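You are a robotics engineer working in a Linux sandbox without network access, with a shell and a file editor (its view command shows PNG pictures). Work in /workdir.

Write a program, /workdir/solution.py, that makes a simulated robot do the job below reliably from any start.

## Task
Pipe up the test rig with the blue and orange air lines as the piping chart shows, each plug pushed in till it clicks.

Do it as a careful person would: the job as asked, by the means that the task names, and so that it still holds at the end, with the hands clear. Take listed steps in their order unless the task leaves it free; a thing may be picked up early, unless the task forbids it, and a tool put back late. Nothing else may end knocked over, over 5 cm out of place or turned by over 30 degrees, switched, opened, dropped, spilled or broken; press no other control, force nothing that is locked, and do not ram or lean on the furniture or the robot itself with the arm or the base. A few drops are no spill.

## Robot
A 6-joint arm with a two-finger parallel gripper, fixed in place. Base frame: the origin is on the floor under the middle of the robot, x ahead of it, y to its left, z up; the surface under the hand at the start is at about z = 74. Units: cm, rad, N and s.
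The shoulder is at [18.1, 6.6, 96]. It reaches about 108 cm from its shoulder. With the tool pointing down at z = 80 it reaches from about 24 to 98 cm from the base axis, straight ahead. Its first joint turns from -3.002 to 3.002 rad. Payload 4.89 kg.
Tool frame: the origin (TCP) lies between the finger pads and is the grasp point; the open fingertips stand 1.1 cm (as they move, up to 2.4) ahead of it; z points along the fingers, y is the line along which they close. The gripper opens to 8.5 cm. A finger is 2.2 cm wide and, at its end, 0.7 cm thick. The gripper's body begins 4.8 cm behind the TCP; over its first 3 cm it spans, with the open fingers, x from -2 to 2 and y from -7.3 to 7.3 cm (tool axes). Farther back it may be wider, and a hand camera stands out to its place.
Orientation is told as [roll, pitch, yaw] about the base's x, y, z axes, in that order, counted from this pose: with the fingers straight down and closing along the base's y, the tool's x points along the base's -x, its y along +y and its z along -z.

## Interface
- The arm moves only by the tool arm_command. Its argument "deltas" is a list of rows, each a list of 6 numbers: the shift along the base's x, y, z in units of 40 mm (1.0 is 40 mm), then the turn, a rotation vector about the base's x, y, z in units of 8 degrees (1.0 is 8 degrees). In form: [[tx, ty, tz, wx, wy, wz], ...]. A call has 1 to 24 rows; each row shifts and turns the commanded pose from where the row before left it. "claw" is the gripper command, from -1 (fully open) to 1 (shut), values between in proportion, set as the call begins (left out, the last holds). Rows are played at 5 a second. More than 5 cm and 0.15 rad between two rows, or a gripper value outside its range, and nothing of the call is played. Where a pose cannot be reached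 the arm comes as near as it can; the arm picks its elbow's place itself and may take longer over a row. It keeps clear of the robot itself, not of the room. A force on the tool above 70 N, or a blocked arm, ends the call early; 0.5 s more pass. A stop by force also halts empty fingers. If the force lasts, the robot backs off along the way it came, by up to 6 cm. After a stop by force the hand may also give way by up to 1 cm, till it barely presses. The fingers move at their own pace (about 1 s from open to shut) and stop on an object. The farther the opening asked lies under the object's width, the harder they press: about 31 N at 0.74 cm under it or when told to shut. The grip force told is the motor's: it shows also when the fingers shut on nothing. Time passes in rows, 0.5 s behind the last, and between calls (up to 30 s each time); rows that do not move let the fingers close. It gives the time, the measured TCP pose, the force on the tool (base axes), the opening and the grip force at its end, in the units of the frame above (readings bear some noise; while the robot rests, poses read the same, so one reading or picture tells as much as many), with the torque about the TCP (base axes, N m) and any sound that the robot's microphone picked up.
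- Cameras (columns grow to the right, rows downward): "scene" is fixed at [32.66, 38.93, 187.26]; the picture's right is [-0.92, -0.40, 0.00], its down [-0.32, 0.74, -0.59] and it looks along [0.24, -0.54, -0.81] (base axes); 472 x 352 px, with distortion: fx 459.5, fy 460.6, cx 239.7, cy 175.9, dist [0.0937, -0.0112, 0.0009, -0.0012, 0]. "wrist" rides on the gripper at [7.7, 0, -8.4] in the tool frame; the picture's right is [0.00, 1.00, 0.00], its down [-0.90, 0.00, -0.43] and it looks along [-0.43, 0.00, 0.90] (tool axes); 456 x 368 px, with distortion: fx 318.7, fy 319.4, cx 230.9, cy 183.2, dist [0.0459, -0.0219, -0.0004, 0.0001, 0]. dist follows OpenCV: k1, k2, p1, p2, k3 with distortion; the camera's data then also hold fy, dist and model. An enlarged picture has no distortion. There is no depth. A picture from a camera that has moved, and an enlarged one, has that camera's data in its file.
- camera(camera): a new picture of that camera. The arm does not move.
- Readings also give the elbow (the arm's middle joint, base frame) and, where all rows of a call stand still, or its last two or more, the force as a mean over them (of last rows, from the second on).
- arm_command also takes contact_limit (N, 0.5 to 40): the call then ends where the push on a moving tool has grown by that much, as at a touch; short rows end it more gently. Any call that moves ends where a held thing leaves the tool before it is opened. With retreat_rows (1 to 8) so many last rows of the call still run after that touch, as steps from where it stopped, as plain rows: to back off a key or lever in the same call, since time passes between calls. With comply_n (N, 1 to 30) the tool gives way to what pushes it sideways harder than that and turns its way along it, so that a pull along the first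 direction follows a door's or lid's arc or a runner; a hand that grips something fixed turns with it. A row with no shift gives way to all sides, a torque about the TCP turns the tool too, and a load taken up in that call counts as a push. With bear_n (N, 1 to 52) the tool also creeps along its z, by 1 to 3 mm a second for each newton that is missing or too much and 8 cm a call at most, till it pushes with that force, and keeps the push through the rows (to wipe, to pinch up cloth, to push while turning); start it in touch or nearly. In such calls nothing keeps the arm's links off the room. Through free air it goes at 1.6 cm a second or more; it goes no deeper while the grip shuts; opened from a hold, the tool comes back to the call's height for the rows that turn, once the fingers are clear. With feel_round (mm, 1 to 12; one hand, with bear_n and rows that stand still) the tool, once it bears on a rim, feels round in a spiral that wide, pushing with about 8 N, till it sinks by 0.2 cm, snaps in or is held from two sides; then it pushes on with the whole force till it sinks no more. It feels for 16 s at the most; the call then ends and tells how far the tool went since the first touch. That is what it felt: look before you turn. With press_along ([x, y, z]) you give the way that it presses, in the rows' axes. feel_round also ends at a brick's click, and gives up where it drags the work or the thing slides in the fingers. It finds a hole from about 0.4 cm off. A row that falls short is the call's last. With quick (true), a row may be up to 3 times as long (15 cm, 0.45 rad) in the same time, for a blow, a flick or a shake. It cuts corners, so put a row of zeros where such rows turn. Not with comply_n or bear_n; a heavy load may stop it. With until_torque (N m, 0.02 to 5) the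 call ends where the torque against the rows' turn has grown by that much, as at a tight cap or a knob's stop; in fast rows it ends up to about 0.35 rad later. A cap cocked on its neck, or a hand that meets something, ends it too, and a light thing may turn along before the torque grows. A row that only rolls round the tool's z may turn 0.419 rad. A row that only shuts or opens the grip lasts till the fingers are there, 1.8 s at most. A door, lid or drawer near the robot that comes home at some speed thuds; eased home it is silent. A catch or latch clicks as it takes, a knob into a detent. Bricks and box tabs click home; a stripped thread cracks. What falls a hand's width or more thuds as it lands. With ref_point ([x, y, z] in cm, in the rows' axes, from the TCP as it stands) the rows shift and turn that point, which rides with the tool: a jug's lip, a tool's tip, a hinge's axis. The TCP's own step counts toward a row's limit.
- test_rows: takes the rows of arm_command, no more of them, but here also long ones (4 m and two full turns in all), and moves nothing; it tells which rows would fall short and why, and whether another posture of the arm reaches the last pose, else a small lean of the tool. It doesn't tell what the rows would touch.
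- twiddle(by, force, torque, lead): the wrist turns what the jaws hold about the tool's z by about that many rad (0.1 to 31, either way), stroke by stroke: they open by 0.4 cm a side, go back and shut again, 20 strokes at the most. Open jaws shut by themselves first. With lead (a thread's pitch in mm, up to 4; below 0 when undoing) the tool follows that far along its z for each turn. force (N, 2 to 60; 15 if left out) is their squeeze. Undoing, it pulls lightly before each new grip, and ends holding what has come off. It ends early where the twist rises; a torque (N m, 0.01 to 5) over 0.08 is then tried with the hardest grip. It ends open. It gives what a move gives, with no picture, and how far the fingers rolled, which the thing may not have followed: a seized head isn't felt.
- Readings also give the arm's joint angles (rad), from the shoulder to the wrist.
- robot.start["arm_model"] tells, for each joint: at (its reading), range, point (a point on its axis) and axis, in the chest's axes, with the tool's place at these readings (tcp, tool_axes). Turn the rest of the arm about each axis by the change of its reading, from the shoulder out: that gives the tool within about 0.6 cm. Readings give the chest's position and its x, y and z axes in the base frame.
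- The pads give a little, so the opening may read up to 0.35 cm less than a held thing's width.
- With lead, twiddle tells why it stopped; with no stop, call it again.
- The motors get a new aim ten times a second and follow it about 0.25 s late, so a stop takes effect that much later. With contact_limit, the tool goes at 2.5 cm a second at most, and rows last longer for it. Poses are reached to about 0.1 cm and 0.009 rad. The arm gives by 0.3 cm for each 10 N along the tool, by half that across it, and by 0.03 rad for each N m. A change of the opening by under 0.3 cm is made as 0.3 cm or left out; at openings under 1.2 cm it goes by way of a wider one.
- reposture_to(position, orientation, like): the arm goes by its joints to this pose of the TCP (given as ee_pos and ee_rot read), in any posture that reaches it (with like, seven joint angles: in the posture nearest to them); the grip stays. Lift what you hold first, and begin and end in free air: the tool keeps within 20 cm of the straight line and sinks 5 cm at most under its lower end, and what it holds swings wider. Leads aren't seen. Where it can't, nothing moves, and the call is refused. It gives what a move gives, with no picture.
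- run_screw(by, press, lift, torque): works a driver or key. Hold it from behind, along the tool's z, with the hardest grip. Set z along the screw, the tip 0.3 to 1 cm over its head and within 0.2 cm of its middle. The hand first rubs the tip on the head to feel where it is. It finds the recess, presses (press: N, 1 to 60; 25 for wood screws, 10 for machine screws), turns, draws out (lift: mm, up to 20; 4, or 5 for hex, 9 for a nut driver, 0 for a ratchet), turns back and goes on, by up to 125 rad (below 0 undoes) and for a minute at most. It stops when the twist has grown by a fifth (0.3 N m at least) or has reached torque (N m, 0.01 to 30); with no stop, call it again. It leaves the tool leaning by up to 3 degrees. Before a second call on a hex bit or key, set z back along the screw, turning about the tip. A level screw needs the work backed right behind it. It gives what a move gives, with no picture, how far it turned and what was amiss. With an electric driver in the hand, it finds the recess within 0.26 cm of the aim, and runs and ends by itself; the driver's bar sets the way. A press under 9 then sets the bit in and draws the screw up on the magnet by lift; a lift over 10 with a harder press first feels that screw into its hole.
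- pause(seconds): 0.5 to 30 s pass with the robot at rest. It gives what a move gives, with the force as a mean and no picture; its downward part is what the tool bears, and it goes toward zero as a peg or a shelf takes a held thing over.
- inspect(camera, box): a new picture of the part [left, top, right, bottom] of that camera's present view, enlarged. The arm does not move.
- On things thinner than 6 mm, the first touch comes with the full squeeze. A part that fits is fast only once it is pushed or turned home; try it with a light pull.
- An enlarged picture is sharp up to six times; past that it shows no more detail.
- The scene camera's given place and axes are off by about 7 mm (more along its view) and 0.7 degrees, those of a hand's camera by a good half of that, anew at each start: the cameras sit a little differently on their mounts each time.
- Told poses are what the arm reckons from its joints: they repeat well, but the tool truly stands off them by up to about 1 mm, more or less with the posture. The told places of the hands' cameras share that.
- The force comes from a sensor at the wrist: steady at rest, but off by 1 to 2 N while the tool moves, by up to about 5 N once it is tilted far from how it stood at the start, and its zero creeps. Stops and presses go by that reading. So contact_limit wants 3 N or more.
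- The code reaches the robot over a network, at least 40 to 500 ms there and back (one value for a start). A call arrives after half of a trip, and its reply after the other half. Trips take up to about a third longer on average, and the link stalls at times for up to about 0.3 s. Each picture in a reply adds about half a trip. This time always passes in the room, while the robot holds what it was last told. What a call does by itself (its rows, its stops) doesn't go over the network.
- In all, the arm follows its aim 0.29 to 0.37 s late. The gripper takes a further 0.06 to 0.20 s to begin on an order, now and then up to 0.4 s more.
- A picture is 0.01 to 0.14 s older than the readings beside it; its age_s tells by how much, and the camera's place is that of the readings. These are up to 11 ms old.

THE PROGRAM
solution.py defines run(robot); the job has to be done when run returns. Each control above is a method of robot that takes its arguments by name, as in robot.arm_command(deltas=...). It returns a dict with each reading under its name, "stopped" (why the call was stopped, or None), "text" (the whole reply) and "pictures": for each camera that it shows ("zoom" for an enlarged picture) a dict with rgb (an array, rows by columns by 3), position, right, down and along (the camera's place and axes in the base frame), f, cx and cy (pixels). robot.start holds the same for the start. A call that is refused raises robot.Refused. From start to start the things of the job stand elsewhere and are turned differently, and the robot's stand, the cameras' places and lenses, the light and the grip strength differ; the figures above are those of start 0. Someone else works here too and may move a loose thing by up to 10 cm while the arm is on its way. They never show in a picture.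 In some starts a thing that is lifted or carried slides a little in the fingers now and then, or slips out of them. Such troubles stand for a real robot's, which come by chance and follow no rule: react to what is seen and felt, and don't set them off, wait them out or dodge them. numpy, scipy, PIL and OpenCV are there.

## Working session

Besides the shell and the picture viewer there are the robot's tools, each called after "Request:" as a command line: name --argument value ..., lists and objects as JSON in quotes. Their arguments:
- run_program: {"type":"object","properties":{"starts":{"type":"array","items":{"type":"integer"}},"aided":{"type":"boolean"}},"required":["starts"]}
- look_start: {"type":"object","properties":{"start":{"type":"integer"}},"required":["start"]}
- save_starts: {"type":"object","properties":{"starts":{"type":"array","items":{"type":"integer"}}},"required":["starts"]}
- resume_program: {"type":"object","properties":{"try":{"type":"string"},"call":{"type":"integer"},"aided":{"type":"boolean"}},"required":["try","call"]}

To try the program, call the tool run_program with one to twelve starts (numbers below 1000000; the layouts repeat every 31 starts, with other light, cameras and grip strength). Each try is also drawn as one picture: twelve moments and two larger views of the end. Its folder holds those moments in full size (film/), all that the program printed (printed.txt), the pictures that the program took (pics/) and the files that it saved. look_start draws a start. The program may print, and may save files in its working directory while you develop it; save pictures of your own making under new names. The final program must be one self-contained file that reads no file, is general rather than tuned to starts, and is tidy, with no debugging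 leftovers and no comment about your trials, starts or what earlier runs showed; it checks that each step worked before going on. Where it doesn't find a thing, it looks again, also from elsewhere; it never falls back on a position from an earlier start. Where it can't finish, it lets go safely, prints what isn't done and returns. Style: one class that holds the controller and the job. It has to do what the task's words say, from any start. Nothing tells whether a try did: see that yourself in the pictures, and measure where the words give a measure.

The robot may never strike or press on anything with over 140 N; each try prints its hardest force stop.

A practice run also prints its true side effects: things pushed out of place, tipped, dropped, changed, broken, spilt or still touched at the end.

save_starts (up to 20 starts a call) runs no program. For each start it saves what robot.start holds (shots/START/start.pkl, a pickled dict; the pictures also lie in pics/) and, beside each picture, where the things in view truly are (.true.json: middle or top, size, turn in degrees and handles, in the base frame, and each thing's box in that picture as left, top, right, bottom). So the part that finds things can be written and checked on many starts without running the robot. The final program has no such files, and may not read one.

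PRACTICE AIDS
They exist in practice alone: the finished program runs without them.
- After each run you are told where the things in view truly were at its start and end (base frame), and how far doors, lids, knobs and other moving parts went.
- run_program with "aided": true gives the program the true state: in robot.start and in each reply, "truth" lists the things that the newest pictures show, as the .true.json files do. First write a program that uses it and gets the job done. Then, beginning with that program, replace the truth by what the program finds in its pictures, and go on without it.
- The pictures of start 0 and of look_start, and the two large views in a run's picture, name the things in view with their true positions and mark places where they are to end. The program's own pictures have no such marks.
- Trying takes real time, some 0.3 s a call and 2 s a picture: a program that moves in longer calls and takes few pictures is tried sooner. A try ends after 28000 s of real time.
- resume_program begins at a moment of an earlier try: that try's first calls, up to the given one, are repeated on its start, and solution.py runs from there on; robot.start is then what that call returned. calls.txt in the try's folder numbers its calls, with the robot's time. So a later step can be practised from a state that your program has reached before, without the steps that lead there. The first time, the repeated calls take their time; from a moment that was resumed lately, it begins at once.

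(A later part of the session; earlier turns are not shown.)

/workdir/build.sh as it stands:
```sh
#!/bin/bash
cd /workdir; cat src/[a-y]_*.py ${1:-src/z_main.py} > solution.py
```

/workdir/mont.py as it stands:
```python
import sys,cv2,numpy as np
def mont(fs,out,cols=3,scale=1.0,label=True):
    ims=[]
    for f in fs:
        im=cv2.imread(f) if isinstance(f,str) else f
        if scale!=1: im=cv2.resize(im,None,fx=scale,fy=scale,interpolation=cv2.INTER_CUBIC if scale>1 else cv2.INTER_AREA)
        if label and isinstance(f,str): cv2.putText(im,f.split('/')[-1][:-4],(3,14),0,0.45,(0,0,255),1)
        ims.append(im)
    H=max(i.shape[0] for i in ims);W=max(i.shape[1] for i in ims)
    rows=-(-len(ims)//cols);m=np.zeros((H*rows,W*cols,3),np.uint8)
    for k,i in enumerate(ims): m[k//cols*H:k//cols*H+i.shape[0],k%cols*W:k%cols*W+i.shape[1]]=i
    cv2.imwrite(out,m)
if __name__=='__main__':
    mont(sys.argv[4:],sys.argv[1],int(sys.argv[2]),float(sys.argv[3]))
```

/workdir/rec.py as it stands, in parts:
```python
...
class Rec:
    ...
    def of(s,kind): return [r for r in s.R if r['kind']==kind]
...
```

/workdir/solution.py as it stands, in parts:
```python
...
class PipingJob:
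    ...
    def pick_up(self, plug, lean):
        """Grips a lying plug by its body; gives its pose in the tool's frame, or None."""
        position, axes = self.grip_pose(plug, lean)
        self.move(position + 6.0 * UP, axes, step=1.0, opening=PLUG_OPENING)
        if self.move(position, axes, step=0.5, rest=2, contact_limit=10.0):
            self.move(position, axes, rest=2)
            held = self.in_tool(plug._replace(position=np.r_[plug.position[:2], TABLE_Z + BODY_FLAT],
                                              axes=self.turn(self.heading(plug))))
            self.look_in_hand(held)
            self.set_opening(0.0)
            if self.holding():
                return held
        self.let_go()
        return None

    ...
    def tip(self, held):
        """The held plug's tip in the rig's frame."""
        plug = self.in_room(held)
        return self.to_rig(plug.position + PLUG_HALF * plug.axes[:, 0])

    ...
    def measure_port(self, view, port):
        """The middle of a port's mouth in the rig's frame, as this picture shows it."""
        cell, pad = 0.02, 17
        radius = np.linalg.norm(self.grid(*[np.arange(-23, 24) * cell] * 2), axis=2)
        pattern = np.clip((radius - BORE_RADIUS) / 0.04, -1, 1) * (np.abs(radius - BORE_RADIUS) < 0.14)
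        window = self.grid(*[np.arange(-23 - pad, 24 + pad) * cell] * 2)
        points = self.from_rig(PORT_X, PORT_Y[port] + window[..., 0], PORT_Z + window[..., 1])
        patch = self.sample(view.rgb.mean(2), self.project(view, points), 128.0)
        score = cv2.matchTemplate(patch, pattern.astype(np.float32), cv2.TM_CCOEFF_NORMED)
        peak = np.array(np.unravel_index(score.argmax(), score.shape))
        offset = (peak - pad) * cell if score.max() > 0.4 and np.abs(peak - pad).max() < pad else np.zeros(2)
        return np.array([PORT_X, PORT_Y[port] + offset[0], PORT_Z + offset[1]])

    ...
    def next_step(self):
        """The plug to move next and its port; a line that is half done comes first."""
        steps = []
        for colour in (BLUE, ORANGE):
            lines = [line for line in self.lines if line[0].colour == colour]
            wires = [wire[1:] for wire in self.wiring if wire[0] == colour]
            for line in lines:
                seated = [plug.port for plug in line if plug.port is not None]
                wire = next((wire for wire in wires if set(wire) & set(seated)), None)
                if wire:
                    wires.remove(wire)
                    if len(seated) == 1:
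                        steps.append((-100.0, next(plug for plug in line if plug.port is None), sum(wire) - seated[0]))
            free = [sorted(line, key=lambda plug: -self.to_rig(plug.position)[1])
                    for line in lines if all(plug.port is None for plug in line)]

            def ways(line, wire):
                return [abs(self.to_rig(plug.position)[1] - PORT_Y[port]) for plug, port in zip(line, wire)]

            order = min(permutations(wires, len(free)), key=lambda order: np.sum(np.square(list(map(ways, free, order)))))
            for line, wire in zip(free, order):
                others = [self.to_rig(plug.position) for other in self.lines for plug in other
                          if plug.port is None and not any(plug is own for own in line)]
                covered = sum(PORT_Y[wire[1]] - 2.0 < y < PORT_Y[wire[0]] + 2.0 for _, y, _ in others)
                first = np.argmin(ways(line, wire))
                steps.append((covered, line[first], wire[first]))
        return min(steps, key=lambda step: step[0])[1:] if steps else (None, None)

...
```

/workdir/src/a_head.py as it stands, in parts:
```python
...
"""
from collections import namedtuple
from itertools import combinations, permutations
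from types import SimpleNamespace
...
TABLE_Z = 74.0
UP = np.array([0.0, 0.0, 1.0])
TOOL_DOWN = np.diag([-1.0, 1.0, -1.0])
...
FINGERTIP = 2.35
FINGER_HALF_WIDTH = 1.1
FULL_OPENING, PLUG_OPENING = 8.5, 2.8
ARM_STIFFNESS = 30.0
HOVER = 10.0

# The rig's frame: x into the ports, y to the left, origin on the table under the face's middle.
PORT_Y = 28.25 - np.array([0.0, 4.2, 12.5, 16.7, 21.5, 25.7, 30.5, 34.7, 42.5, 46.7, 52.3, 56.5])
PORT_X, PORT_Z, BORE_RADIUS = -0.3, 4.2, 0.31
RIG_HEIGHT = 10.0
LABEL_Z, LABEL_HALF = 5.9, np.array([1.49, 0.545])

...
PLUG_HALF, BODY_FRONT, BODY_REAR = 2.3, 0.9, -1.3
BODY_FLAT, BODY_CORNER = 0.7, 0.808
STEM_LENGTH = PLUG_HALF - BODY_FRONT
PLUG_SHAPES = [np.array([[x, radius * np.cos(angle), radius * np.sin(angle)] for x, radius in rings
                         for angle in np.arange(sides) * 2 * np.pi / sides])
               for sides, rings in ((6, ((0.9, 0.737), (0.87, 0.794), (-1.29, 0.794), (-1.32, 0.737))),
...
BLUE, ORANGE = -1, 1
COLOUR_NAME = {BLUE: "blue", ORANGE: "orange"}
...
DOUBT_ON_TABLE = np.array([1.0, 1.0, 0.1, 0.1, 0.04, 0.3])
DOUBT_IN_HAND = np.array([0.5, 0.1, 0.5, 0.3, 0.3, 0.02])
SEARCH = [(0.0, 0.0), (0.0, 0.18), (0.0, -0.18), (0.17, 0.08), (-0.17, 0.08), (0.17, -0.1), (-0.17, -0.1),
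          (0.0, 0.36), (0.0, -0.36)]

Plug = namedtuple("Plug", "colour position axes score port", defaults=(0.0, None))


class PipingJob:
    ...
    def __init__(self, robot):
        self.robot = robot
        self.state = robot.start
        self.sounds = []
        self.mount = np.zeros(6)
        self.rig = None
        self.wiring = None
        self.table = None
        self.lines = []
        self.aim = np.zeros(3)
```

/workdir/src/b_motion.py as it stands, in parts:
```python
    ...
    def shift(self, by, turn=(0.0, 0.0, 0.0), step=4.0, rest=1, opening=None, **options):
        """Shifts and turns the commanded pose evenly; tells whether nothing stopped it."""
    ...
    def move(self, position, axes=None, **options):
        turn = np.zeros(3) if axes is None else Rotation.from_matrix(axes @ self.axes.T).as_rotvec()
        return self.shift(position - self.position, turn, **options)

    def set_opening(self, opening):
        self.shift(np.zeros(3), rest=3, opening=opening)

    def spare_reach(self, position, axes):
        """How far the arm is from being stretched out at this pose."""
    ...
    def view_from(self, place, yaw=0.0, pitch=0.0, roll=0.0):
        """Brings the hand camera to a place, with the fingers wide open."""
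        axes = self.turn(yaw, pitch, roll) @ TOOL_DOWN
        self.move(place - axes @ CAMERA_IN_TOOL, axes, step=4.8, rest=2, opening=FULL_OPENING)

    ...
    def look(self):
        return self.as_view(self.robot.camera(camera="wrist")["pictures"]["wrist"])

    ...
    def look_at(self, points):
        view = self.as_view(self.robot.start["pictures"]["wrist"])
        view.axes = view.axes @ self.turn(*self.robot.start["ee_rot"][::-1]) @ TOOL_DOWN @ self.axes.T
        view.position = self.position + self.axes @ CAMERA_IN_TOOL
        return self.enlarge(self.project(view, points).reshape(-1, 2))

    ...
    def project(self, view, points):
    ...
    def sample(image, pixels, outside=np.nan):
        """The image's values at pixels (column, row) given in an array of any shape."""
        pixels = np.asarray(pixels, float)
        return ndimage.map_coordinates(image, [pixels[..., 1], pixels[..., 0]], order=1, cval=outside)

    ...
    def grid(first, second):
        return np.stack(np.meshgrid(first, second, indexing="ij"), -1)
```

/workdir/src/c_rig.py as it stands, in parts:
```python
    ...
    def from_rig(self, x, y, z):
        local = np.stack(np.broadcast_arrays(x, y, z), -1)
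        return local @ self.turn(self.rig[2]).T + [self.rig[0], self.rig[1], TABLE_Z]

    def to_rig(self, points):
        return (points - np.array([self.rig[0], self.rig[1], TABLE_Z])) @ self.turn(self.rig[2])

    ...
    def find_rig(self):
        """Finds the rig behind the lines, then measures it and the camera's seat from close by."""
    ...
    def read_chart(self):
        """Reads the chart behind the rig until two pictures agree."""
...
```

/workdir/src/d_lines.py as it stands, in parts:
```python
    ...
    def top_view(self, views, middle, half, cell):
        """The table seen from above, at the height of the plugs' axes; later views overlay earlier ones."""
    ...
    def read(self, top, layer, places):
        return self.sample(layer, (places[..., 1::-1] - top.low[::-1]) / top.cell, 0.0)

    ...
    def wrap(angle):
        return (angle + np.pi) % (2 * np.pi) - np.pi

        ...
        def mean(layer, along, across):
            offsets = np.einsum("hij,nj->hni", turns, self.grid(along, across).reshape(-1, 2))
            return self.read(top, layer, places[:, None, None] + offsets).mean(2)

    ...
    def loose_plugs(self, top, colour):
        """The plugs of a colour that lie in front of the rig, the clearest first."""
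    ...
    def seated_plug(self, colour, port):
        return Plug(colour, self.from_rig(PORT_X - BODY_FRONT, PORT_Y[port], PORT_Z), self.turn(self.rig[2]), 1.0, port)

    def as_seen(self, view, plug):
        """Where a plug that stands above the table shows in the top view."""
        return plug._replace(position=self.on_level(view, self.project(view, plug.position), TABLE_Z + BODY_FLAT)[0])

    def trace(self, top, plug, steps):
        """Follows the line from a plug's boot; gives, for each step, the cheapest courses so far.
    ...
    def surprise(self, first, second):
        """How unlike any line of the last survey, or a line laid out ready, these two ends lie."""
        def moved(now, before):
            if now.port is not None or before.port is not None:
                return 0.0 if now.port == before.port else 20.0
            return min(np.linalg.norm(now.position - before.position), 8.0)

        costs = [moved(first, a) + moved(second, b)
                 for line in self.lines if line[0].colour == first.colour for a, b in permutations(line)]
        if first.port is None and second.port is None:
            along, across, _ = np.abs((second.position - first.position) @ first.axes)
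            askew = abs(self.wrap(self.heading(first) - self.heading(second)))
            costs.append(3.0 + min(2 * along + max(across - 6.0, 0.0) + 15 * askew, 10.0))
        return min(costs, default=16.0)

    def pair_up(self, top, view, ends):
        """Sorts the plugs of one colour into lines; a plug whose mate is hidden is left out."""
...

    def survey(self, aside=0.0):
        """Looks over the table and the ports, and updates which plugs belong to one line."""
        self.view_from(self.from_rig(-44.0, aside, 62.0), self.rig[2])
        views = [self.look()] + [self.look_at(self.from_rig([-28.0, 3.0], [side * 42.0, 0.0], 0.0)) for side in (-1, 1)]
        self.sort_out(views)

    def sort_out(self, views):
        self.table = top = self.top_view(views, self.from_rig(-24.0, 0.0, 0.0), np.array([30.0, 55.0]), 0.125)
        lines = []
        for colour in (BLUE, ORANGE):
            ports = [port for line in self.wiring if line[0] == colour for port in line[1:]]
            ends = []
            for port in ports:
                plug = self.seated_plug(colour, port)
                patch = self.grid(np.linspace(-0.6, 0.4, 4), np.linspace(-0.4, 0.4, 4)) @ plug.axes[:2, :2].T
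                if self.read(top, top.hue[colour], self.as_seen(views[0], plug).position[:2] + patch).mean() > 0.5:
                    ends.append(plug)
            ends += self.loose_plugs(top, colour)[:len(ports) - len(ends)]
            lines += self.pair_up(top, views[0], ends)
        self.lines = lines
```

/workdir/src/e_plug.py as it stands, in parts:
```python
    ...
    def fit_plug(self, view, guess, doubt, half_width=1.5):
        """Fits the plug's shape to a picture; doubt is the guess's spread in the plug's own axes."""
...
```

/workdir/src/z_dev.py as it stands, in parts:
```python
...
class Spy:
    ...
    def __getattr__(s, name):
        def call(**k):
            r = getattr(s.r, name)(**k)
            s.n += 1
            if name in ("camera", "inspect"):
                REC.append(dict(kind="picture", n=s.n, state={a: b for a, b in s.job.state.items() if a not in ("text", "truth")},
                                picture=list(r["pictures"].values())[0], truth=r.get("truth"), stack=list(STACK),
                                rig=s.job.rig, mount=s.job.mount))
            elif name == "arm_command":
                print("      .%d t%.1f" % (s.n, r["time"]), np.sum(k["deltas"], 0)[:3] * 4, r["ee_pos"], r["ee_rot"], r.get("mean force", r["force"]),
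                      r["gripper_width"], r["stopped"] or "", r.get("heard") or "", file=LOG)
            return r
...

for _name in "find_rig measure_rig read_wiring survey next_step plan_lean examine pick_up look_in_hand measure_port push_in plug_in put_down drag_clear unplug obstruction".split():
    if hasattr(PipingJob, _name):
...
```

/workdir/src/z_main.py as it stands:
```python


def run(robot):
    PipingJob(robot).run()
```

View /workdir/v/a.png

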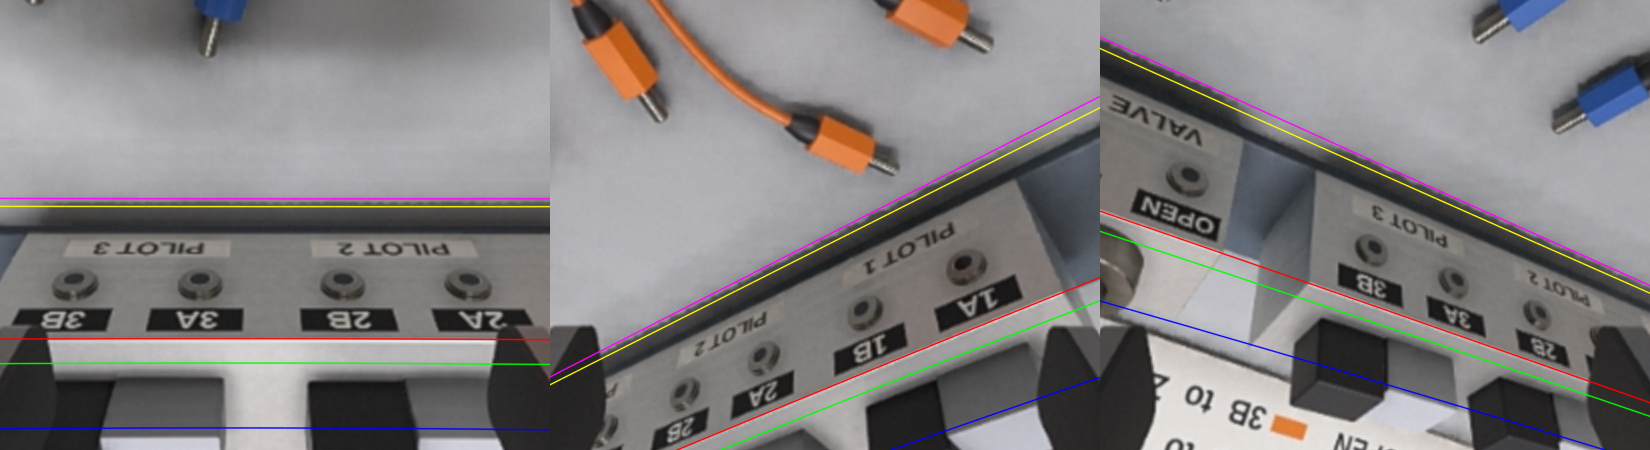

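```bash
cd /workdir; cat > src/f_hand.py <<'E'
    # ------------------------------------------------------------------ room for the hand

    def grip_pose(self, place, heading, lean, height):
        """The tool's pose with its fingertips round a place, their lowest corner at a height."""
        level = self.turn(heading)
        axes = level @ self.turn(pitch=-lean) @ TOOL_DOWN
        tips = np.r_[place[:2], TABLE_Z + height] + level @ [lean, 0.0, FINGER_HALF_WIDTH * np.sin(lean)]
        return tips - FINGERTIP * axes[:, 2], axes

    def body_grip(self, plug, lean):
        return self.grip_pose(plug.position + GRIP_STATION * plug.axes[:, 0], self.heading(plug), lean, 0.36 - 0.45 * lean)

    def collides(self, position, axes, margin, skip=None):
        """Whether the hand, at this pose, comes within margin of the rig or of a plug in it."""
        x, y, z = self.to_rig(position + HAND_POINTS @ axes.T).T
        hits = (np.abs(y) < RIG_HALF_LENGTH) & (((x > -margin) & (z < BLOCK_HEIGHT + margin))
                                                | ((x > VALVE_X - margin) & (z < RIG_HEIGHT + margin)))
        for port in set(self.occupied) - {skip}:
            hits |= ((x > PORT_X - BODY_FRONT - PLUG_HALF - margin) & (z < PORT_Z + BODY_CORNER + margin)
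                     & (np.abs(y - PORT_Y[port]) < BODY_CORNER + margin))
        return hits.any()

    def can_grip(self, position, axes):
        turned = abs(np.arctan2(-axes[1, 0], -axes[0, 0]))
        return (turned < MAX_YAW and self.spare_reach(position + HOVER * UP, axes) > SPARE_REACH
                and not self.collides(position, axes, 0.6))

    def port_tilts(self, port):
        """The leans of the fingers and rolls about the stem that reach a port, the least first."""
        seat = self.from_rig(PORT_X, PORT_Y[port], PORT_Z + 3.0)
        tilts = sorted(product(np.arange(0, 0.41, 0.04), np.arange(-9, 10) * 0.04), key=lambda t: 3 * t[0] ** 2 + t[1] ** 2)
        for lean, roll in tilts:
            axes = self.turn(self.rig[2], roll=roll) @ self.turn(pitch=-lean) @ TOOL_DOWN
            if self.spare_reach(seat - FINGERTIP * axes[:, 2], axes) > SPARE_REACH:
                yield lean, roll

    def clutter(self, top, plug):
        """A map of what lies round a plug other than itself, and the course of its own line."""
        course, index = [], 0
        for courses in self.trace(top, plug, 14)[::-1]:
            course.insert(0, courses[index])
            index = int(courses[index, 4])
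        course = np.array(course)

        def cells(places):
            return np.round((places[..., 1::-1] - top.low[::-1]) / top.cell).astype(np.int32).reshape(-1, 2)

        layer = top.hue[plug.colour].astype(np.float32)
        cv2.polylines(layer, [cells(course)], False, 0.0, int(0.75 / top.cell))
        cv2.fillConvexPoly(layer, cv2.convexHull(cells(self.around(plug, 1.9, 1.45, 1.0))), 0.0)
        layer = np.maximum(layer, top.hue[-plug.colour].astype(np.float32))
        for other in self.loose_plugs(top, BLUE) + self.loose_plugs(top, ORANGE):
            if np.linalg.norm((other.position - plug.position)[:2]) > 0.9:
                cv2.polylines(layer, [cells(self.around(other, 2.0, 2.0, 0.0))], False, 3.0, int(0.7 / top.cell))
        return layer, course

    def crowding(self, top, layer, places, heading, back, front, side):
        """The area that things take up in a rectangle round each place."""
        offsets = self.grid(np.arange(-back, front, 0.12), np.arange(-side, side, 0.12)).reshape(-1, 2)
        points = places[..., None, :2] + offsets @ self.turn(heading)[:2, :2].T
        return self.read(top, layer, points).sum(-1) * 0.12 ** 2

    def obstruction(self, top, plug):
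        """How much lies on a plug, in the way of the closing fingers or under their tips."""
        layer, _ = self.clutter(top, plug)
        return sum(weight * self.crowding(top, layer, plug.position, self.heading(plug), *extent)
                   for weight, extent in ((1.0, (1.9, 1.0, 1.3)), (1.0, (0.0, 2.3, 0.5)), (0.3, (1.9, 0.7, 2.3))))

    def free_place(self, plug, port):
        """A pose near a plug, within easy reach, where the fingers have room round it."""
        layer, _ = self.clutter(self.table, plug)
        askew = self.wrap(self.heading(plug) - self.rig[2])
        heading = self.heading(plug) - np.sign(askew) * np.clip(abs(askew) - 0.6, 0.0, 1.2)
        offsets = self.grid(*[np.arange(-11.0, 11.1)] * 2).reshape(-1, 2)
        offsets = offsets[np.linalg.norm(offsets, axis=1) > 2.5]
        places = np.c_[plug.position[:2] + offsets, np.full(len(offsets), TABLE_Z + BODY_FLAT)]
        x, y, _ = self.to_rig(places).T
        spare = np.array([self.spare_reach(place + HOVER * UP, TOOL_DOWN) for place in places])
        costs = (self.crowding(self.table, layer, places, heading, 3.5, 3.0, 2.9)
                 + 0.12 * np.linalg.norm(offsets, axis=1) + 0.04 * np.abs(y - PORT_Y[port])
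                 + 0.6 * np.maximum(x + 10.0, 0) + np.maximum(-22.0 - x, 0) + np.maximum(3.0 - spare, 0))
        return plug._replace(position=places[costs.argmin()], axes=self.turn(heading), port=None)

    # ------------------------------------------------------------------ picking up and laying down

    def around(self, plug, back, front, side):
        return plug.position + self.grid([-back, front], [-side, side]) @ plug.axes[:, :2].T

    def examine(self, plug):
        """Looks at a lying plug from close by; gives its exact pose, or None, and the table round it."""
        heading = np.clip(self.heading(plug), -MAX_YAW, MAX_YAW)
        for lean in np.arange(0.0, 0.71, 0.1):
            position, axes = self.grip_pose(plug.position - 0.8 * plug.axes[:, 0], heading, lean, HOVER + 0.4)
            if self.spare_reach(position, axes) > SPARE_REACH:
                break
        self.move(position, axes, step=4.8, rest=2, opening=FULL_OPENING)
        view = self.look_at(self.around(plug, 9.0, 3.8, 4.0))
        top = self.top_view([view], plug.position - 3.0 * plug.axes[:, 0], np.array([8.0, 8.0]), 0.06)
        for seen in self.loose_plugs(top, plug.colour):
            if np.linalg.norm(seen.position - plug.position) < 1.0 and seen.axes[:, 0] @ plug.axes[:, 0] > 0.8:
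                fitted = self.fit_plug(view, seen, DOUBT_ON_TABLE)
                return (fitted if fitted.score > 0.6 else seen), top
        return None, top

    def in_tool(self, plug):
        return plug._replace(position=(plug.position - self.position) @ self.axes, axes=self.axes.T @ plug.axes)

    def in_room(self, held):
        return held._replace(position=self.position + self.axes @ held.position, axes=self.axes @ held.axes)

    def holding(self):
        return 1.15 < self.state["gripper_width"] < 1.8

    def let_go(self, opening=PLUG_OPENING):
        self.set_opening(opening)
        self.shift(-7.0 * self.axes[:, 2], step=1.8, rest=0)

    def grip_at(self, position, axes, opening):
        """Comes down on a pose and shuts the fingers; draws back where something is in the way."""
        self.move(position + 6.0 * UP, axes, step=1.0, opening=opening)
        if not self.move(position, axes, step=0.5, rest=2, contact_limit=10.0) and self.position[2] > position[2] + 0.25:
            self.let_go(opening)
            return False
        self.set_opening(0.0)
        return True

    def pick_up(self, plug, lean):
        """Grips a lying plug by its body; gives its pose in the tool's frame, or None."""
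        if not self.grip_at(*self.body_grip(plug, lean), PLUG_OPENING):
            return None
        if self.holding():
            return self.in_tool(plug)
        self.let_go()
        return None

    def put_down(self, held, place, opening=PLUG_OPENING):
        """Lays what the fingers hold down so that the plug comes to a place, and lets go."""
        turn = self.turn(self.wrap(self.heading(place) - self.heading(self.in_room(held))))
        yaw, pitch, _ = Rotation.from_matrix(turn @ self.axes @ TOOL_DOWN).as_euler("ZYX")
        axes = self.turn(np.clip(yaw, -MAX_YAW, MAX_YAW), min(pitch, 0.0)) @ TOOL_DOWN
        position = np.r_[(place.position - axes @ held.position)[:2], TABLE_Z + FINGERTIP + 0.5]
        if self.move(np.r_[position[:2], max(self.position[2], position[2])], axes, rest=0, **GUARDED):
            self.move(position, axes, **GUARDED)
        else:
            self.move(np.r_[self.position[:2], position[2]], **GUARDED)
        self.let_go(opening)

    def drag_clear(self, plug, top, port):
        """Takes a crowded plug by its line and lays it down where there is room."""
        layer, course = self.clutter(top, plug)
        choices = []
        for step, (lean, reverse) in product(range(2, len(course)), product((0.0, 0.2, 0.4), (np.pi, 0.0))):
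            place, heading = course[step, :2], course[step, 2] + reverse
            pose = self.grip_pose(place, heading, lean, max(0.4 - 0.035 * step, 0.12))
            if self.can_grip(*pose):
                tried = sum(np.linalg.norm(place - other) < 1.2 for other in self.tried)
                hidden = 1 - self.read(top, top.hue[plug.colour], course[step - 1:step + 2]).mean()
                crowd = self.crowding(top, layer, place, heading, 1.3, 1.3, 1.5)
                choices.append((crowd + hidden + tried + 0.05 * step + lean, place, pose))
        if not choices:
            return False
        _, place, pose = min(choices, key=lambda choice: choice[0])
        self.tried.append(place)
        target = self.free_place(plug, port)
        if not self.grip_at(*pose, LINE_OPENING):
            return False
        held = self.in_tool(plug)
        if self.crowding(top, layer, plug.position, self.heading(plug), 2.3, 2.3, 1.3) > 0.1:
            self.shift(0.7 * UP - 4.5 * plug.axes[:, 0], rest=0, **GUARDED)
        self.move(np.r_[self.position[:2], pose[0][2] + 3.0], rest=0, **GUARDED)
        self.put_down(held, target, LINE_OPENING + 0.4)
        return True

    # ------------------------------------------------------------------ plugging in

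    def tip(self, held):
        """The held plug's tip in the rig's frame."""
        plug = self.in_room(held)
        return self.to_rig(plug.position + PLUG_HALF * plug.axes[:, 0])

    def tip_pose(self, held, tip, roll):
        """The tool's pose that has the held plug's tip at a place of the rig, and its stem along the ports."""
        along = held.axes[:, 0] * [1.0, 0.0, 1.0] / np.linalg.norm(held.axes[::2, 0])
        axes = self.turn(self.rig[2], roll=roll) @ np.array([along, [0.0, 1.0, 0.0], np.cross(along, [0.0, 1.0, 0.0])])
        return self.from_rig(*tip) - axes @ (held.position + PLUG_HALF * held.axes[:, 0]), axes

    def measure_held(self, view, held):
        """The held plug's pose in the tool's frame; where it has slid, wider guesses are tried."""
        plug = self.in_room(held)
        best = plug._replace(score=0.0)
        for pitch, slide in product((0.0, 0.3, -0.3), (0.0, 0.5, -0.5, 1.0, -1.0)):
            guess = plug._replace(position=plug.position + plug.axes @ [0.7 * slide, 0.0, 0.7 * slide],
                                  axes=plug.axes @ self.turn(pitch=pitch))
            best = max(best, self.fit_plug(view, guess, DOUBT_IN_HAND, half_width=0.66), key=lambda fit: fit.score)
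            if best.score > 0.9:
                break
        return self.in_tool(best)

    def measure_port(self, view, port):
        """The middle of a port's mouth in the rig's frame, as this picture shows it."""
        cell, pad = 0.02, 17
        radius = np.linalg.norm(self.grid(*[np.arange(-23, 24) * cell] * 2), axis=2)
        pattern = np.clip((radius - BORE_RADIUS) / 0.04, -1, 1) * (np.abs(radius - BORE_RADIUS) < 0.14)
        window = self.grid(*[np.arange(-23 - pad, 24 + pad) * cell] * 2)
        points = self.from_rig(PORT_X, PORT_Y[port] + window[..., 0], PORT_Z + window[..., 1])
        patch = self.sample(view.rgb.mean(2), self.project(view, points), 128.0)
        score = cv2.matchTemplate(patch, pattern.astype(np.float32), cv2.TM_CCOEFF_NORMED)
        peak = np.array(np.unravel_index(score.argmax(), score.shape))
        offset = (peak - pad) * cell if score.max() > 0.4 and np.abs(peak - pad).max() < pad else np.zeros(2)
        return np.array([PORT_X, PORT_Y[port] + offset[0], PORT_Z + offset[1]])

    def push_in(self, held, mouth, roll):
        """Tries the stem at one spot and, where it enters, pushes on; tells whether it clicked."""
        inward = self.turn(self.rig[2])[:, 0]
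        before = mouth - [0.35, 0.0, 0.0]
        for _ in range(3):
            self.move(*self.tip_pose(held, before, roll), step=0.5, rest=2)
            if np.linalg.norm((self.tip(held) - before)[1:]) < 0.05:
                break
        free, self.sounds = self.force, []
        self.shift(inward * (mouth[0] + 0.45 - self.tip(held)[0]), step=0.17, rest=3)
        entered = (free - self.force) @ inward < 7.0 or self.tip(held)[0] - mouth[0] > 0.22
        clicked = False
        for limit in PUSH_FORCES * int(entered):
            push = (free - self.force) @ inward
            if not self.holding() or push > (7.0 if clicked else PUSH_FORCES[-1] - 2.0):
                break
            self.shift(inward * max(((14.0 if clicked else limit) - push) / ARM_STIFFNESS, 0.1), step=0.15, rest=3)
            clicked = any("snap" in sound for sound in self.sounds)
        self.shift(-inward * max((free - self.force) @ inward, 0.0) / ARM_STIFFNESS, step=0.2)
        return clicked

    def plug_in(self, held, port, roll):
        """Carries the held plug to its port and pushes it in till it clicks; else lays it down again."""
        standoff = np.array([PORT_X - 1.4, PORT_Y[port], PORT_Z])
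        self.clicked.discard(port)
        arrived = (self.shift(UP * (PORT_Z + 3.0 - self.tip(held)[2]), rest=0, **GUARDED)
                   and self.move(*self.tip_pose(held, standoff + [-0.6, 0.0, 3.0], roll), rest=0, **GUARDED))
        for dy, dz in SEARCH * arrived:
            if not (self.holding() and self.move(*self.tip_pose(held, standoff, roll), rest=3, **GUARDED)):
                break
            view = self.look_at(self.around(self.in_room(held), 3.8, 5.2, 1.5))
            seen = self.measure_held(view, held)
            mouth = self.measure_port(view, port) + [0.0, dy, dz]
            if seen.score < 0.6:
                break
            held = seen
            seat = self.tip_pose(held, mouth + [STEM_LENGTH, 0.0, 0.0], roll)
            if self.collides(*seat, 0.05, skip=port) or self.spare_reach(*seat) < 0.3:
                break
            if self.push_in(held, mouth, roll):
                self.clicked.add(port)
                self.let_go()
                return True
            self.shift(self.turn(self.rig[2])[:, 0] * (standoff[0] - self.tip(held)[0]), step=0.4)
        if self.holding():
            self.put_down(held, self.free_place(self.in_room(held), port))
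        else:
            self.let_go()
        return False

    def unplug(self, plug):
        """Draws a plug out of its port and lays it on the table."""
        lean, roll = next(self.port_tilts(plug.port))
        axes = self.turn(self.rig[2], roll=roll) @ self.turn(pitch=-lean) @ TOOL_DOWN
        position = plug.position + plug.axes @ [lean - 1.0, 0.0, 0.0] - (FINGERTIP - 0.4) * axes[:, 2]
        self.move(position + HOVER * UP, axes, step=4.8, rest=0, opening=PLUG_OPENING)
        if self.grip_at(position, axes, PLUG_OPENING):
            held = self.in_tool(plug)
            self.shift(-2.5 * plug.axes[:, 0], step=0.25)
            self.clicked.discard(plug.port)
            self.put_down(held, self.free_place(self.in_room(held), plug.port))

E
cat > src/g_job.py <<'E'
    # ------------------------------------------------------------------ the job

    def finished_wires(self):
        seated = [(a.colour, *sorted((a.port, b.port))) for a, b in self.lines if {a.port, b.port} <= self.clicked]
        return [wire for wire in self.wiring if wire in seated]

    def steps_for(self, colour):
        """The moves that are open for a colour, as (cost, plug, port); a port of None unplugs."""
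        lines = [line for line in self.lines if line[0].colour == colour]
        wires = [wire[1:] for wire in self.wiring if wire[0] == colour]
        mate = {port: sum(wire) - port for wire in wires for port in wire}
        steps = []
        for plug, other in (pair for line in lines for pair in permutations(line)):
            if plug.port is not None and plug.port not in self.clicked:
                steps.append((-30.0, plug, None))
            elif other.port is not None and plug.port is None and mate[other.port] not in self.occupied:
                steps.append((-10.0, plug, mate[other.port]))
            elif other.port is not None and plug.port != mate[other.port] and len(lines) == len(wires):
                steps.append((20.0, other, None))
        free = [sorted(line, key=lambda plug: -self.to_rig(plug.position)[1])
                for line in lines if all(plug.port is None for plug in line)]
        wires = [wire for wire in wires if not set(wire) & set(self.occupied)]

        def ways(line, wire):
            return [abs(self.to_rig(plug.position)[1] - PORT_Y[port]) for plug, port in zip(line, wire)]

        count = min(len(free), len(wires))
        shares = [list(zip(chosen, order)) for chosen in combinations(free, count) for order in permutations(wires, count)]
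        for line, wire in min(shares, key=lambda share: np.sum(np.square([ways(*pair) for pair in share]))):
            others = [self.to_rig(plug.position)[1] for other in self.lines if other[0] not in line
                      for plug in other if plug.port is None]
            covered = sum(PORT_Y[wire[1]] - 2.0 < y < PORT_Y[wire[0]] + 2.0 for y in others)
            steps += [(covered + 0.02 * way, plug, port) for plug, port, way in zip(line, wire, ways(line, wire))]
        return steps

    def connect(self, plug, port):
        """One attempt to bring a lying plug into its port, or to make room for that."""
        seen, top = self.examine(plug)
        if seen is None:
            return False
        tilt = next((tilt for tilt in self.port_tilts(port) if self.can_grip(*self.body_grip(seen, tilt[0]))), None)
        setbacks = self.setbacks[port]
        if tilt is None or (self.obstruction(top, seen) > 0.12) != (setbacks % 3 == 2):
            self.drag_clear(seen, top, port)
            return False
        held = self.pick_up(seen, tilt[0])
        if held is None or not self.plug_in(held, port, tilt[1]):
            return False
        self.memory = [tuple(self.seated_plug(end.colour, port) if end is plug else end for end in line)
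                       for line in self.memory]
        return True

    def run(self):
        if not self.find_rig():
            print("Not done: the test rig was not found; nothing is piped up.")
            return
        if not self.read_chart():
            print("Not done: the piping chart could not be read; nothing is piped up.")
            return
        self.survey()
        for _ in range(MAX_ROUNDS):
            steps = self.steps_for(BLUE) + self.steps_for(ORANGE)
            if not steps:
                break
            _, plug, port = min(steps, key=lambda step: step[0] + 15.0 * (self.setbacks[step[2]] // 4))
            if port is None:
                self.unplug(plug)
                self.setbacks[None] += 1
            elif not self.connect(plug, port):
                self.setbacks[port] += 1
            self.survey()
        for colour, a, b in self.wiring:
            if (colour, a, b) not in self.finished_wires():
                print(f"Not done: the {COLOUR_NAME[colour]} line between ports {a + 1} and {b + 1}, counted from the left.")
E
python3 - <<'E'
s=open('src/a_head.py').read()
s=s.replace("from collections import namedtuple","from collections import Counter, namedtuple")
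s=s.replace("combinations, permutations","combinations, permutations, product")
s=s.replace("FULL_OPENING, PLUG_OPENING = 8.5, 2.8\n","FULL_OPENING, PLUG_OPENING, LINE_OPENING = 8.5, 2.8, 1.25\n")
s=s.replace("HOVER = 10.0\n",'''HOVER, SPARE_REACH, MAX_YAW = 10.0, 0.7, 1.7
GUARDED = {"step": 0.5, "contact_limit": 8.0}
# The hand's outline in the tool's frame, from the fingertips up to the camera.
HAND_POINTS = np.array([[x, y, FINGERTIP - back] for back, near, far, half in (
    (0.0, -1.1, 1.1, 2.1), (2.0, -1.1, 1.1, 2.6), (3.8, -1.1, 1.1, 3.0), (4.8, -2.0, 2.0, 3.9),
    (7.1, -2.0, 2.0, 6.0), (10.0, -2.0, 2.0, 7.0), (8.3, 5.0, 10.0, 2.5))
    for x in (near, far) for y in np.linspace(-half, half, 7)])
''')
s=s.replace("RIG_HEIGHT = 10.0\n","RIG_HALF_LENGTH, BLOCK_HEIGHT, RIG_HEIGHT, VALVE_X = 34.0, 6.8, 10.0, 1.5\n")
s=s.replace("STEM_LENGTH = PLUG_HALF - BODY_FRONT\n","STEM_LENGTH = PLUG_HALF - BODY_FRONT\nGRIP_STATION = -0.55\n")
s=s.replace('''
Plug = namedtuple''','''PUSH_FORCES = [20.0, 20.0, 21.0, 24.0, 26.0, 28.0, 28.0]
MAX_ROUNDS = 60

Plug = namedtuple''')
s=s.replace("        self.aim = np.zeros(3)\n","        self.memory = []\n        self.occupied = []\n        self.clicked = set()\n        self.tried = []\n        self.setbacks = Counter()\n")
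s=s.replace('''Plug = namedtuple("Plug", "colour position axes score port", defaults=(0.0, None))''','''Plug = namedtuple("Plug", "colour position axes score port", defaults=(0.0, None))''')
open('src/a_head.py','w').write(s)
s=open('src/d_lines.py').read()
s=s.replace("for line in self.lines if line[0].colour == first.colour for","for line in self.memory if line[0].colour == first.colour for")
s=s[:s.index("    def survey(self")]+'''    def sort_out(self, views):
        """Finds the plugs in the ports and on the table, and which of them belong to one line."""
        self.table = top = self.top_view(views, self.from_rig(-21.0, 0.0, 0.0), np.array([27.0, 55.0]), 0.125)
        self.lines, self.occupied = [], []
        for colour in (BLUE, ORANGE):
            ports = [port for wire in self.wiring if wire[0] == colour for port in wire[1:]]
            ends = [self.seated_plug(colour, port) for port in ports]
            ends = [plug for plug in ends
                    if self.crowding(top, top.hue[colour], self.as_seen(views[0], plug).position,
                                     self.rig[2], 0.9, 0.3, 0.5) > 0.5]
            self.occupied += [plug.port for plug in ends]
            ends += self.loose_plugs(top, colour)[:len(ports) - len(ends)]
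            lines = self.pair_up(top, views[0], ends)
            self.lines += lines
            if 2 * len(lines) == len(ports):
                self.memory = [line for line in self.memory if line[0].colour != colour] + lines

    def survey(self):
        """Looks over the table and the ports; from other places too while a line is missing."""
        for x, y, z in ((-38.0, 0.0, 62.0), (-42.0, -12.0, 66.0), (-42.0, 12.0, 66.0), (-32.0, 0.0, 58.0)):
            self.view_from(self.from_rig(x, y, z), self.rig[2])
            halves = [self.look_at(self.from_rig([-28.0, 3.0], [y + side, y], 0.0)) for side in (-42.0, 42.0)]
            self.sort_out([self.look()] + halves)
            if len(self.lines) == len(self.wiring):
                break

'''
open('src/d_lines.py','w').write(s)
s=open('src/g_job.py').read()
s=s.replace("if other[0] not in line\n                      for plug in other if plug.port is None]","for plug in other\n                      if plug.port is None and not any(plug is own for own in line)]")
open('src/g_job.py','w').write(s)
s=open('src/z_dev.py').read()
s=s.replace("next_step plan_lean examine pick_up look_in_hand","connect examine pick_up measure_held free_place grip_at")
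open('src/z_dev.py','w').write(s)
E
./build.sh; cat > t8.py <<'E'
from rec import *
r=Rec('012');j=r.j
for e in r.of('examine')[:6]:
    v=r.view(e['n']);p=Plug(*e['result'][0])
    top=j.top_view([v],p.position-3*p.axes[:,0],np.array([8.,8.]),0.06)
    print(e['n'],j.obstruction(top,p),[(t,j.can_grip(*j.body_grip(p,t[0]))) for t in list(j.port_tilts(11))[:1]])
for n in (24,92):
    V=[r.view(n+k) for k in range(3)];j.sort_out(V);print(j.occupied,len(j.lines));j.clicked=set(j.occupied)
    print([(round(c,1),p.position,q) for c,p,q in j.steps_for(-1)+j.steps_for(1)])
print(j.free_place(j.lines[1][0],11), j.finished_wires())
h=Plug(1,np.array([-0.55,0,2.0]),TOOL_DOWN)
for roll in(0,-.1,-.2,-.36): print(roll,j.collides(*j.tip_pose(h,np.array([1.1,PORT_Y[11],4.2]),roll),0.05))
j.occupied=[10]
for roll in(0,-.1,-.2,-.36): print(roll,j.collides(*j.tip_pose(h,np.array([1.1,PORT_Y[11],4.2]),roll),0.05))
E
python3 t8.py
```

```text
28 0.0009818954 [((np.float64(0.0), np.float64(-0.04)), True)]
57 0.96526974 [((np.float64(0.0), np.float64(-0.04)), True)]
68 3.7490895e-06 [((np.float64(0.0), np.float64(-0.04)), True)]
96 1.252218 [((np.float64(0.0), np.float64(-0.04)), True)]
107 0.74035 [((np.float64(0.0), np.float64(-0.04)), True)]
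125 2.5606532 [((np.float64(0.0), np.float64(-0.04)), True)]
[] 6
[(np.float64(3.0), array([67.393, -2.914, 74.7  ]), 0), (np.float64(3.4), array([65.768, -8.164, 74.7  ]), 4), (np.float64(4.4), array([ 64.018, -57.164,  74.7  ]), 6), (np.float64(4.0), array([ 60.518, -61.414,  74.7  ]), 11), (np.float64(4.3), array([ 66.018, -34.039,  74.7  ]), 2), (np.float64(4.1), array([ 64.518, -39.414,  74.7  ]), 8), (np.float64(2.1), array([ 65.643, -46.289,  74.7  ]), 7), (np.float64(2.1), array([ 68.893, -50.914,  74.7  ]), 10), (np.float64(4.0), array([ 63.393, -23.289,  74.7  ]), 3), (np.float64(4.4), array([ 62.518, -28.664,  74.7  ]), 9), (np.float64(3.1), array([ 67.768, -13.664,  74.7  ]), 1), (np.float64(3.2), array([ 70.518, -18.789,  74.7  ]), 5)]
[7] 5
[(np.float64(3.0), array([67.518, -2.914, 74.7  ]), 0), (np.float64(3.4), array([65.768, -8.289, 74.7  ]), 4), (np.float64(2.5), array([ 62.018, -59.164,  74.7  ]), 6), (np.float64(2.0), array([ 59.643, -59.414,  74.7  ]), 11), (np.float64(3.3), array([ 66.018, -34.039,  74.7  ]), 2), (np.float64(3.1), array([ 64.518, -39.414,  74.7  ]), 8), (np.float64(2.0), array([ 63.393, -23.289,  74.7  ]), 3), (np.float64(2.4), array([ 62.518, -28.664,  74.7  ]), 9), (np.float64(3.1), array([ 67.768, -13.664,  74.7  ]), 1), (np.float64(3.2), array([ 70.393, -18.664,  74.7  ]), 5)]
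Plug(colour=-1, position=array([ 57.643, -61.414,  74.7  ]), axes=array([[ 0.826,  0.564,  0.   ],
       [-0.564,  0.826, -0.   ],
       [-0.   ,  0.   ,  1.   ]]), score=np.float64(0.8962971190777), port=None) []
0 False
-0.1 False
-0.2 False
-0.36 False
0 False
-0.1 False
-0.2 False
-0.36 False
```

```bash
cd /workdir; python3 - <<'E'
s=open('src/g_job.py').read()
old=s[s.index("        seen, top = self.examine(plug)"):s.index("        held = self.pick_up")]
new='''        attempts = self.attempts[port]
        seen, top = self.examine(plug)
        if seen is None:
            attempts.append("look")
            return
        tilt = next((tilt for tilt in self.port_tilts(port) if self.can_grip(*self.body_grip(seen, tilt[0]))), None)
        crowded = self.obstruction(top, seen) > 0.12 and attempts[-2:] != ["drag"] * 2
        if tilt is None or crowded or attempts[-2:] == ["pick"] * 2:
            attempts.append("drag")
            self.drag_clear(seen, top, port)
            return
        attempts.append("pick")
'''
s=s.replace(old,new)
old=s[s.index("        if held is None or not self.plug_in"):s.index("    def run(self)")]
new='''        if held is not None and self.plug_in(held, port, tilt[1]):
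            attempts.clear()
            self.memory = [tuple(self.seated_plug(end.colour, port) if end is plug else end for end in line)
                           for line in self.memory]

'''
s=s.replace(old,new)
s=s.replace("(self.setbacks[step[2]] // 4)","(len(self.attempts[step[2]]) // 5)")
s=s.replace('''                self.unplug(plug)
                self.setbacks[None] += 1
            elif not self.connect(plug, port):
                self.setbacks[port] += 1
''','''                self.unplug(plug)
            else:
                self.connect(plug, port)
''')
open('src/g_job.py','w').write(s)
s=open('src/a_head.py').read()
s=s.replace("Counter, namedtuple","defaultdict, namedtuple").replace("self.setbacks = Counter()","self.attempts = defaultdict(list)").replace("MAX_ROUNDS = 60","MAX_ROUNDS = 26")
open('src/a_head.py','w').write(s)
E
./build.sh src/z_dev.py
```

```text
(no output)
```

Request:
run_program --starts '[0,6,9]' --aided true

```text
start 0: the program ran to its end; ended at 923 s after 447 calls; force stops 1, the hardest at 82 N; side effects: none; picture: runs/013_start0/film.png
truly, at the start (base frame, cm): blue air line middle [52.9, -33.0, 74.3]; blue line plug middle [65.8, -34.0, 74.7], turned -107.0 degrees; blue line plug middle [64.1, -39.3, 74.7], turned -107.0 degrees; orange air line middle [50.2, -24.0, 74.3]; orange line plug middle [63.1, -23.2, 74.7], turned -99.0 degrees; orange line plug middle [62.2, -28.7, 74.7], turned -99.0 degrees; blue air line middle [54.4, -1.8, 74.3]; blue line plug middle [67.2, -2.9, 74.7], turned -107.0 degrees; blue line plug middle [65.5, -8.2, 74.7], turned -107.0 degrees; orange air line middle [56.7, -18.2, 74.3]; orange line plug middle [67.4, -13.9, 74.7], turned -62.0 degrees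; orange line plug middle [70.0, -18.8, 74.7], turned -62.0 degrees; blue air line middle [51.6, -52.0, 74.4]; blue line plug middle [63.5, -57.1, 74.7], turned -123.0 degrees; blue line plug middle [60.1, -61.4, 74.7], turned -128.0 degrees; orange air line middle [56.7, -55.8, 74.4]
truly, at the end (base frame, cm): blue air line middle [52.3, -31.8, 74.3]; blue line plug middle [65.8, -34.0, 74.7], turned -107.0 degrees; blue line plug middle [61.5, -40.1, 74.9], turned -113.0 degrees; orange air line middle [61.8, -33.3, 76.2]; orange line plug middle [73.4, -21.1, 78.2], turned -89.0 degrees; orange line plug middle [70.5, -47.9, 76.6], turned -118.0 degrees; blue air line middle [62.2, -15.0, 76.4]; blue line plug middle [73.6, -4.4, 78.2], turned -90.0 degrees; blue line plug middle [73.6, -25.9, 78.2], turned -90.0 degrees; orange air line middle [62.5, -18.0, 76.2]; orange line plug middle [73.6, -8.6, 78.2], turned -90.0 degrees; orange line plug middle [73.6, -30.1, 78.2], turned -90.0 degrees; blue air line middle [68.2, -44.7, 77.2]; blue line plug middle [73.5, -34.9, 78.2], turned -90.0 degrees; blue line plug middle [73.5, -60.9, 78.2], turned -92.0 degrees; orange air line middle [62.0, -47.6, 75.5]
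Not done: the blue line between ports 3 and 9, counted from the left.
Not done: the orange line between ports 4 and 10, counted from the left.
seated 9 calls 447 sim 921.5 real 1433

start 6: the program ran to its end; ended at 869 s after 413 calls; force stops 0; side effects: none; picture: runs/013_start6/film.png
truly, at the start (base frame, cm): blue air line middle [47.5, -43.8, 74.3]; blue line plug middle [59.1, -38.1, 74.7], turned -76.0 degrees; blue line plug middle [60.4, -43.6, 74.7], turned -76.0 degrees; orange air line middle [56.9, -40.3, 74.6]; orange line plug middle [69.9, -40.9, 74.7], turned -115.0 degrees; orange line plug middle [67.5, -46.0, 74.7], turned -115.0 degrees; blue air line middle [55.1, -6.8, 74.3]; blue line plug middle [67.9, -6.1, 74.7], turned -99.0 degrees; blue line plug middle [67.0, -11.6, 74.7], turned -99.0 degrees; orange air line middle [56.4, -31.1, 74.3]; orange line plug middle [66.6, -23.3, 74.7], turned -65.0 degrees; orange line plug middle [69.0, -28.3, 74.7], turned -65.0 degrees; blue air line middle [48.4, -66.9, 74.3]; blue line plug middle [60.6, -62.6, 74.7], turned -83.0 degrees; blue line plug middle [61.2, -68.2, 74.7], turned -83.0 degrees; orange air line middle [55.5, -51.8, 74.3]
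truly, at the end (base frame, cm): blue air line middle [63.9, -36.9, 76.3]; blue line plug middle [73.6, -21.9, 78.2], turned -90.0 degrees; blue line plug middle [73.6, -51.9, 78.2], turned -90.0 degrees; orange air line middle [63.9, -41.7, 76.4]; orange line plug middle [73.6, -26.1, 78.2], turned -90.0 degrees; orange line plug middle [73.6, -56.1, 78.2], turned -90.0 degrees; blue air line middle [62.2, -20.1, 76.1]; blue line plug middle [73.5, -9.4, 78.2], turned -90.0 degrees; blue line plug middle [73.5, -30.9, 78.2], turned -90.0 degrees; orange air line middle [62.3, -24.4, 75.9]; orange line plug middle [73.6, -13.6, 78.2], turned -90.0 degrees; orange line plug middle [73.6, -35.1, 78.2], turned -90.0 degrees; blue air line middle [62.9, -53.0, 76.2]; blue line plug middle [73.6, -39.9, 78.2], turned -90.0 degrees; blue line plug middle [73.6, -65.9, 78.2], turned -90.0 degrees; orange air line middle [61.9, -53.2, 75.7]
seated 12 calls 413 sim 867.9 real 1388

start 9: the program ran to its end; ended at 901 s after 409 calls; force stops 1, the hardest at 92 N; side effects: none; picture: runs/013_start9/film.png
truly, at the start (base frame, cm): blue air line middle [68.1, -34.9, 74.3]; blue line plug middle [80.7, -32.4, 74.7], turned -92.0 degrees; blue line plug middle [80.6, -38.0, 74.7], turned -92.0 degrees; orange air line middle [60.7, -27.6, 74.3]; orange line plug middle [72.6, -22.6, 74.7], turned -80.0 degrees; orange line plug middle [73.6, -28.1, 74.7], turned -80.0 degrees; blue air line middle [66.4, -3.1, 74.3]; blue line plug middle [79.1, -0.8, 74.7], turned -92.0 degrees; blue line plug middle [78.9, -6.4, 74.7], turned -92.0 degrees; orange air line middle [64.2, -18.8, 74.3]; orange line plug middle [75.4, -12.5, 74.7], turned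 -73.0 degrees; orange line plug middle [77.0, -17.9, 74.7], turned -73.0 degrees; blue air line middle [56.4, -58.1, 74.3]; blue line plug middle [69.3, -57.0, 74.7], turned -98.0 degrees; blue line plug middle [68.5, -62.6, 74.7], turned -98.0 degrees; orange air line middle [51.0, -40.7, 74.0]
truly, at the end (base frame, cm): blue air line middle [73.9, -32.5, 76.6]; blue line plug middle [83.5, -16.9, 78.2], turned -90.0 degrees; blue line plug middle [83.5, -46.9, 78.2], turned -90.0 degrees; orange air line middle [73.7, -35.6, 76.7]; orange line plug middle [83.4, -21.1, 78.2], turned -90.0 degrees; orange line plug middle [83.6, -51.1, 78.2], turned -90.0 degrees; blue air line middle [72.3, -15.1, 76.1]; blue line plug middle [83.5, -4.4, 78.2], turned -90.0 degrees; blue line plug middle [83.5, -25.9, 78.2], turned -89.0 degrees; orange air line middle [72.4, -19.1, 75.9]; orange line plug middle [83.5, -8.6, 78.2], turned -90.0 degrees; orange line plug middle [83.5, -30.1, 78.2], turned -90.0 degrees; blue air line middle [68.8, -64.8, 75.5]; blue line plug middle [71.3, -53.3, 74.7], turned -46.0 degrees; blue line plug middle [83.5, -60.9, 78.2], turned -89.0 degrees; orange air line middle [71.8, -47.8, 76.0]
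Not done: the blue line between ports 7 and 12, counted from the left.
seated 11 calls 409 sim 898.8 real 1351
```

```bash
cd /workdir; ./build.sh; cat > summ.py <<'E'
import sys,re,glob
for d in sum((sorted(glob.glob(f'runs/{a}*')) for a in sys.argv[1:]),[]):
    print('==',d,open(d+'/printed.txt').read().strip()[-300:]);out=[]
    for l in open(d+'/log.txt'):
        t=l.strip();m=re.match(r'(\w+)\[(\d+)-(\d+)\] (.*) -> (.*)',t)
        if t.startswith('.'):
            if 'stopped' in t or 'left' in t: out.append('STOP'+t.split()[0]+('(drop)' if 'force on the tool' not in t else ''))
            for s in('pop','thud','crack'):
                if s in t: out.append(s.upper()+t.split()[0])
        elif m:
            k,a,b,args,res=m.groups()
            if k=='obstruction' and float(res)>0.05: out.append('ob'+res)
            if k=='examine' and res.startswith('(None'): out.append('gone')
            if k=='measure_held':
                s=re.search(r'rpy\((\S+) (\S+) (\S+)\) s(\S+)>',res)
                if float(s[4])<0.9 or abs(float(s[2]))>0.06: out.append(f'held@{b}(p{s[2]} s{s[4]})')
            if k=='push_in' and res=='False': out.append('miss@'+b)
            if k=='pick_up' and res=='None': out.append('nopick')
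            if k in('drag_clear','unplug'): out.append(k[:4]+('' if res=='True' else ':'+res))
            if k=='plug_in' and res!='True': out.append('FAIL')
            if k=='connect': out.append(f'p{args.split(",")[-1].strip(" )")}@{a} |')
            if k=='survey' and int(b)-int(a)>4: out.append(f'resurvey{(int(b)-int(a))//4}')
            if k in('find_rig','measure_rig') and res!='True' or k=='read_wiring' and res=='None': out.append(k+':'+res)
    print(' '.join(out))
E
python3 summ.py 013
```

```text
== runs/013_start0 Not done: the blue line between ports 3 and 9, counted from the left.
Not done: the orange line between ports 4 and 10, counted from the left.
seated 9 calls 447 sim 921.5 real 1433
p10@26 | p7@47 | ob1.25 drag p11@68 | p11@83 | drag p6@105 | drag p6@120 | drag p6@134 | ob0.18 held@159(p0.081 s0.97) p6@148 | ob0.31 drag p3@173 | p3@187 | p9@208 | p1@231 | drag p5@253 | p5@267 | p0@288 | ob0.52 drag p4@311 | p4@326 | ob1.98 STOP.354 STOP.356 drag p8@348 | STOP.360 resurvey2 gone p9@367 | resurvey2 gone p9@377 | resurvey2 gone p9@387 | resurvey2 gone p9@397 | resurvey2 gone p9@407 | resurvey2 gone p8@417 | resurvey2 gone p8@427 | resurvey2 gone p8@437 | resurvey2
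== runs/013_start6 seated 12 calls 413 sim 867.9 real 1388
p5@26 | p1@48 | p0@69 | p4@90 | p10@113 | resurvey3 p7@144 | ob1.21 drag p8@167 | held@191(p0.077 s1.00) p8@182 | ob1.13 drag p2@205 | p2@220 | ob1.69 drag p9@242 | ob4.18 drag p9@257 | ob0.53 miss@289 miss@300 p9@272 | ob1.87 drag p3@318 | p3@333 | p11@355 | ob2.08 drag p6@376 | p6@391 |
== runs/013_start9 Not done: the blue line between ports 7 and 12, counted from the left.
seated 11 calls 409 sim 898.8 real 1351
read_wiring:None ob0.53 drag p7@29 | p7@44 | held@76(p0.113 s0.96) p10@66 | held@97(p0.158 s1.00) p11@88 | gone p6@110 | gone p6@116 | gone p6@122 | gone p6@128 | gone p6@134 | p3@140 | p9@161 | p1@183 | p5@206 | p0@230 | held@262(p0.118 s1.00) p4@252 | ob0.59 drag p8@274 | STOP.286 resurvey2 held@302(p0.076 s1.00) p9@293 | p8@316 | drag p2@337 | p2@351 | gone p6@373 | gone p6@379 | gone p6@385 | gone p6@391 | gone p6@397 | gone p6@403 |
```

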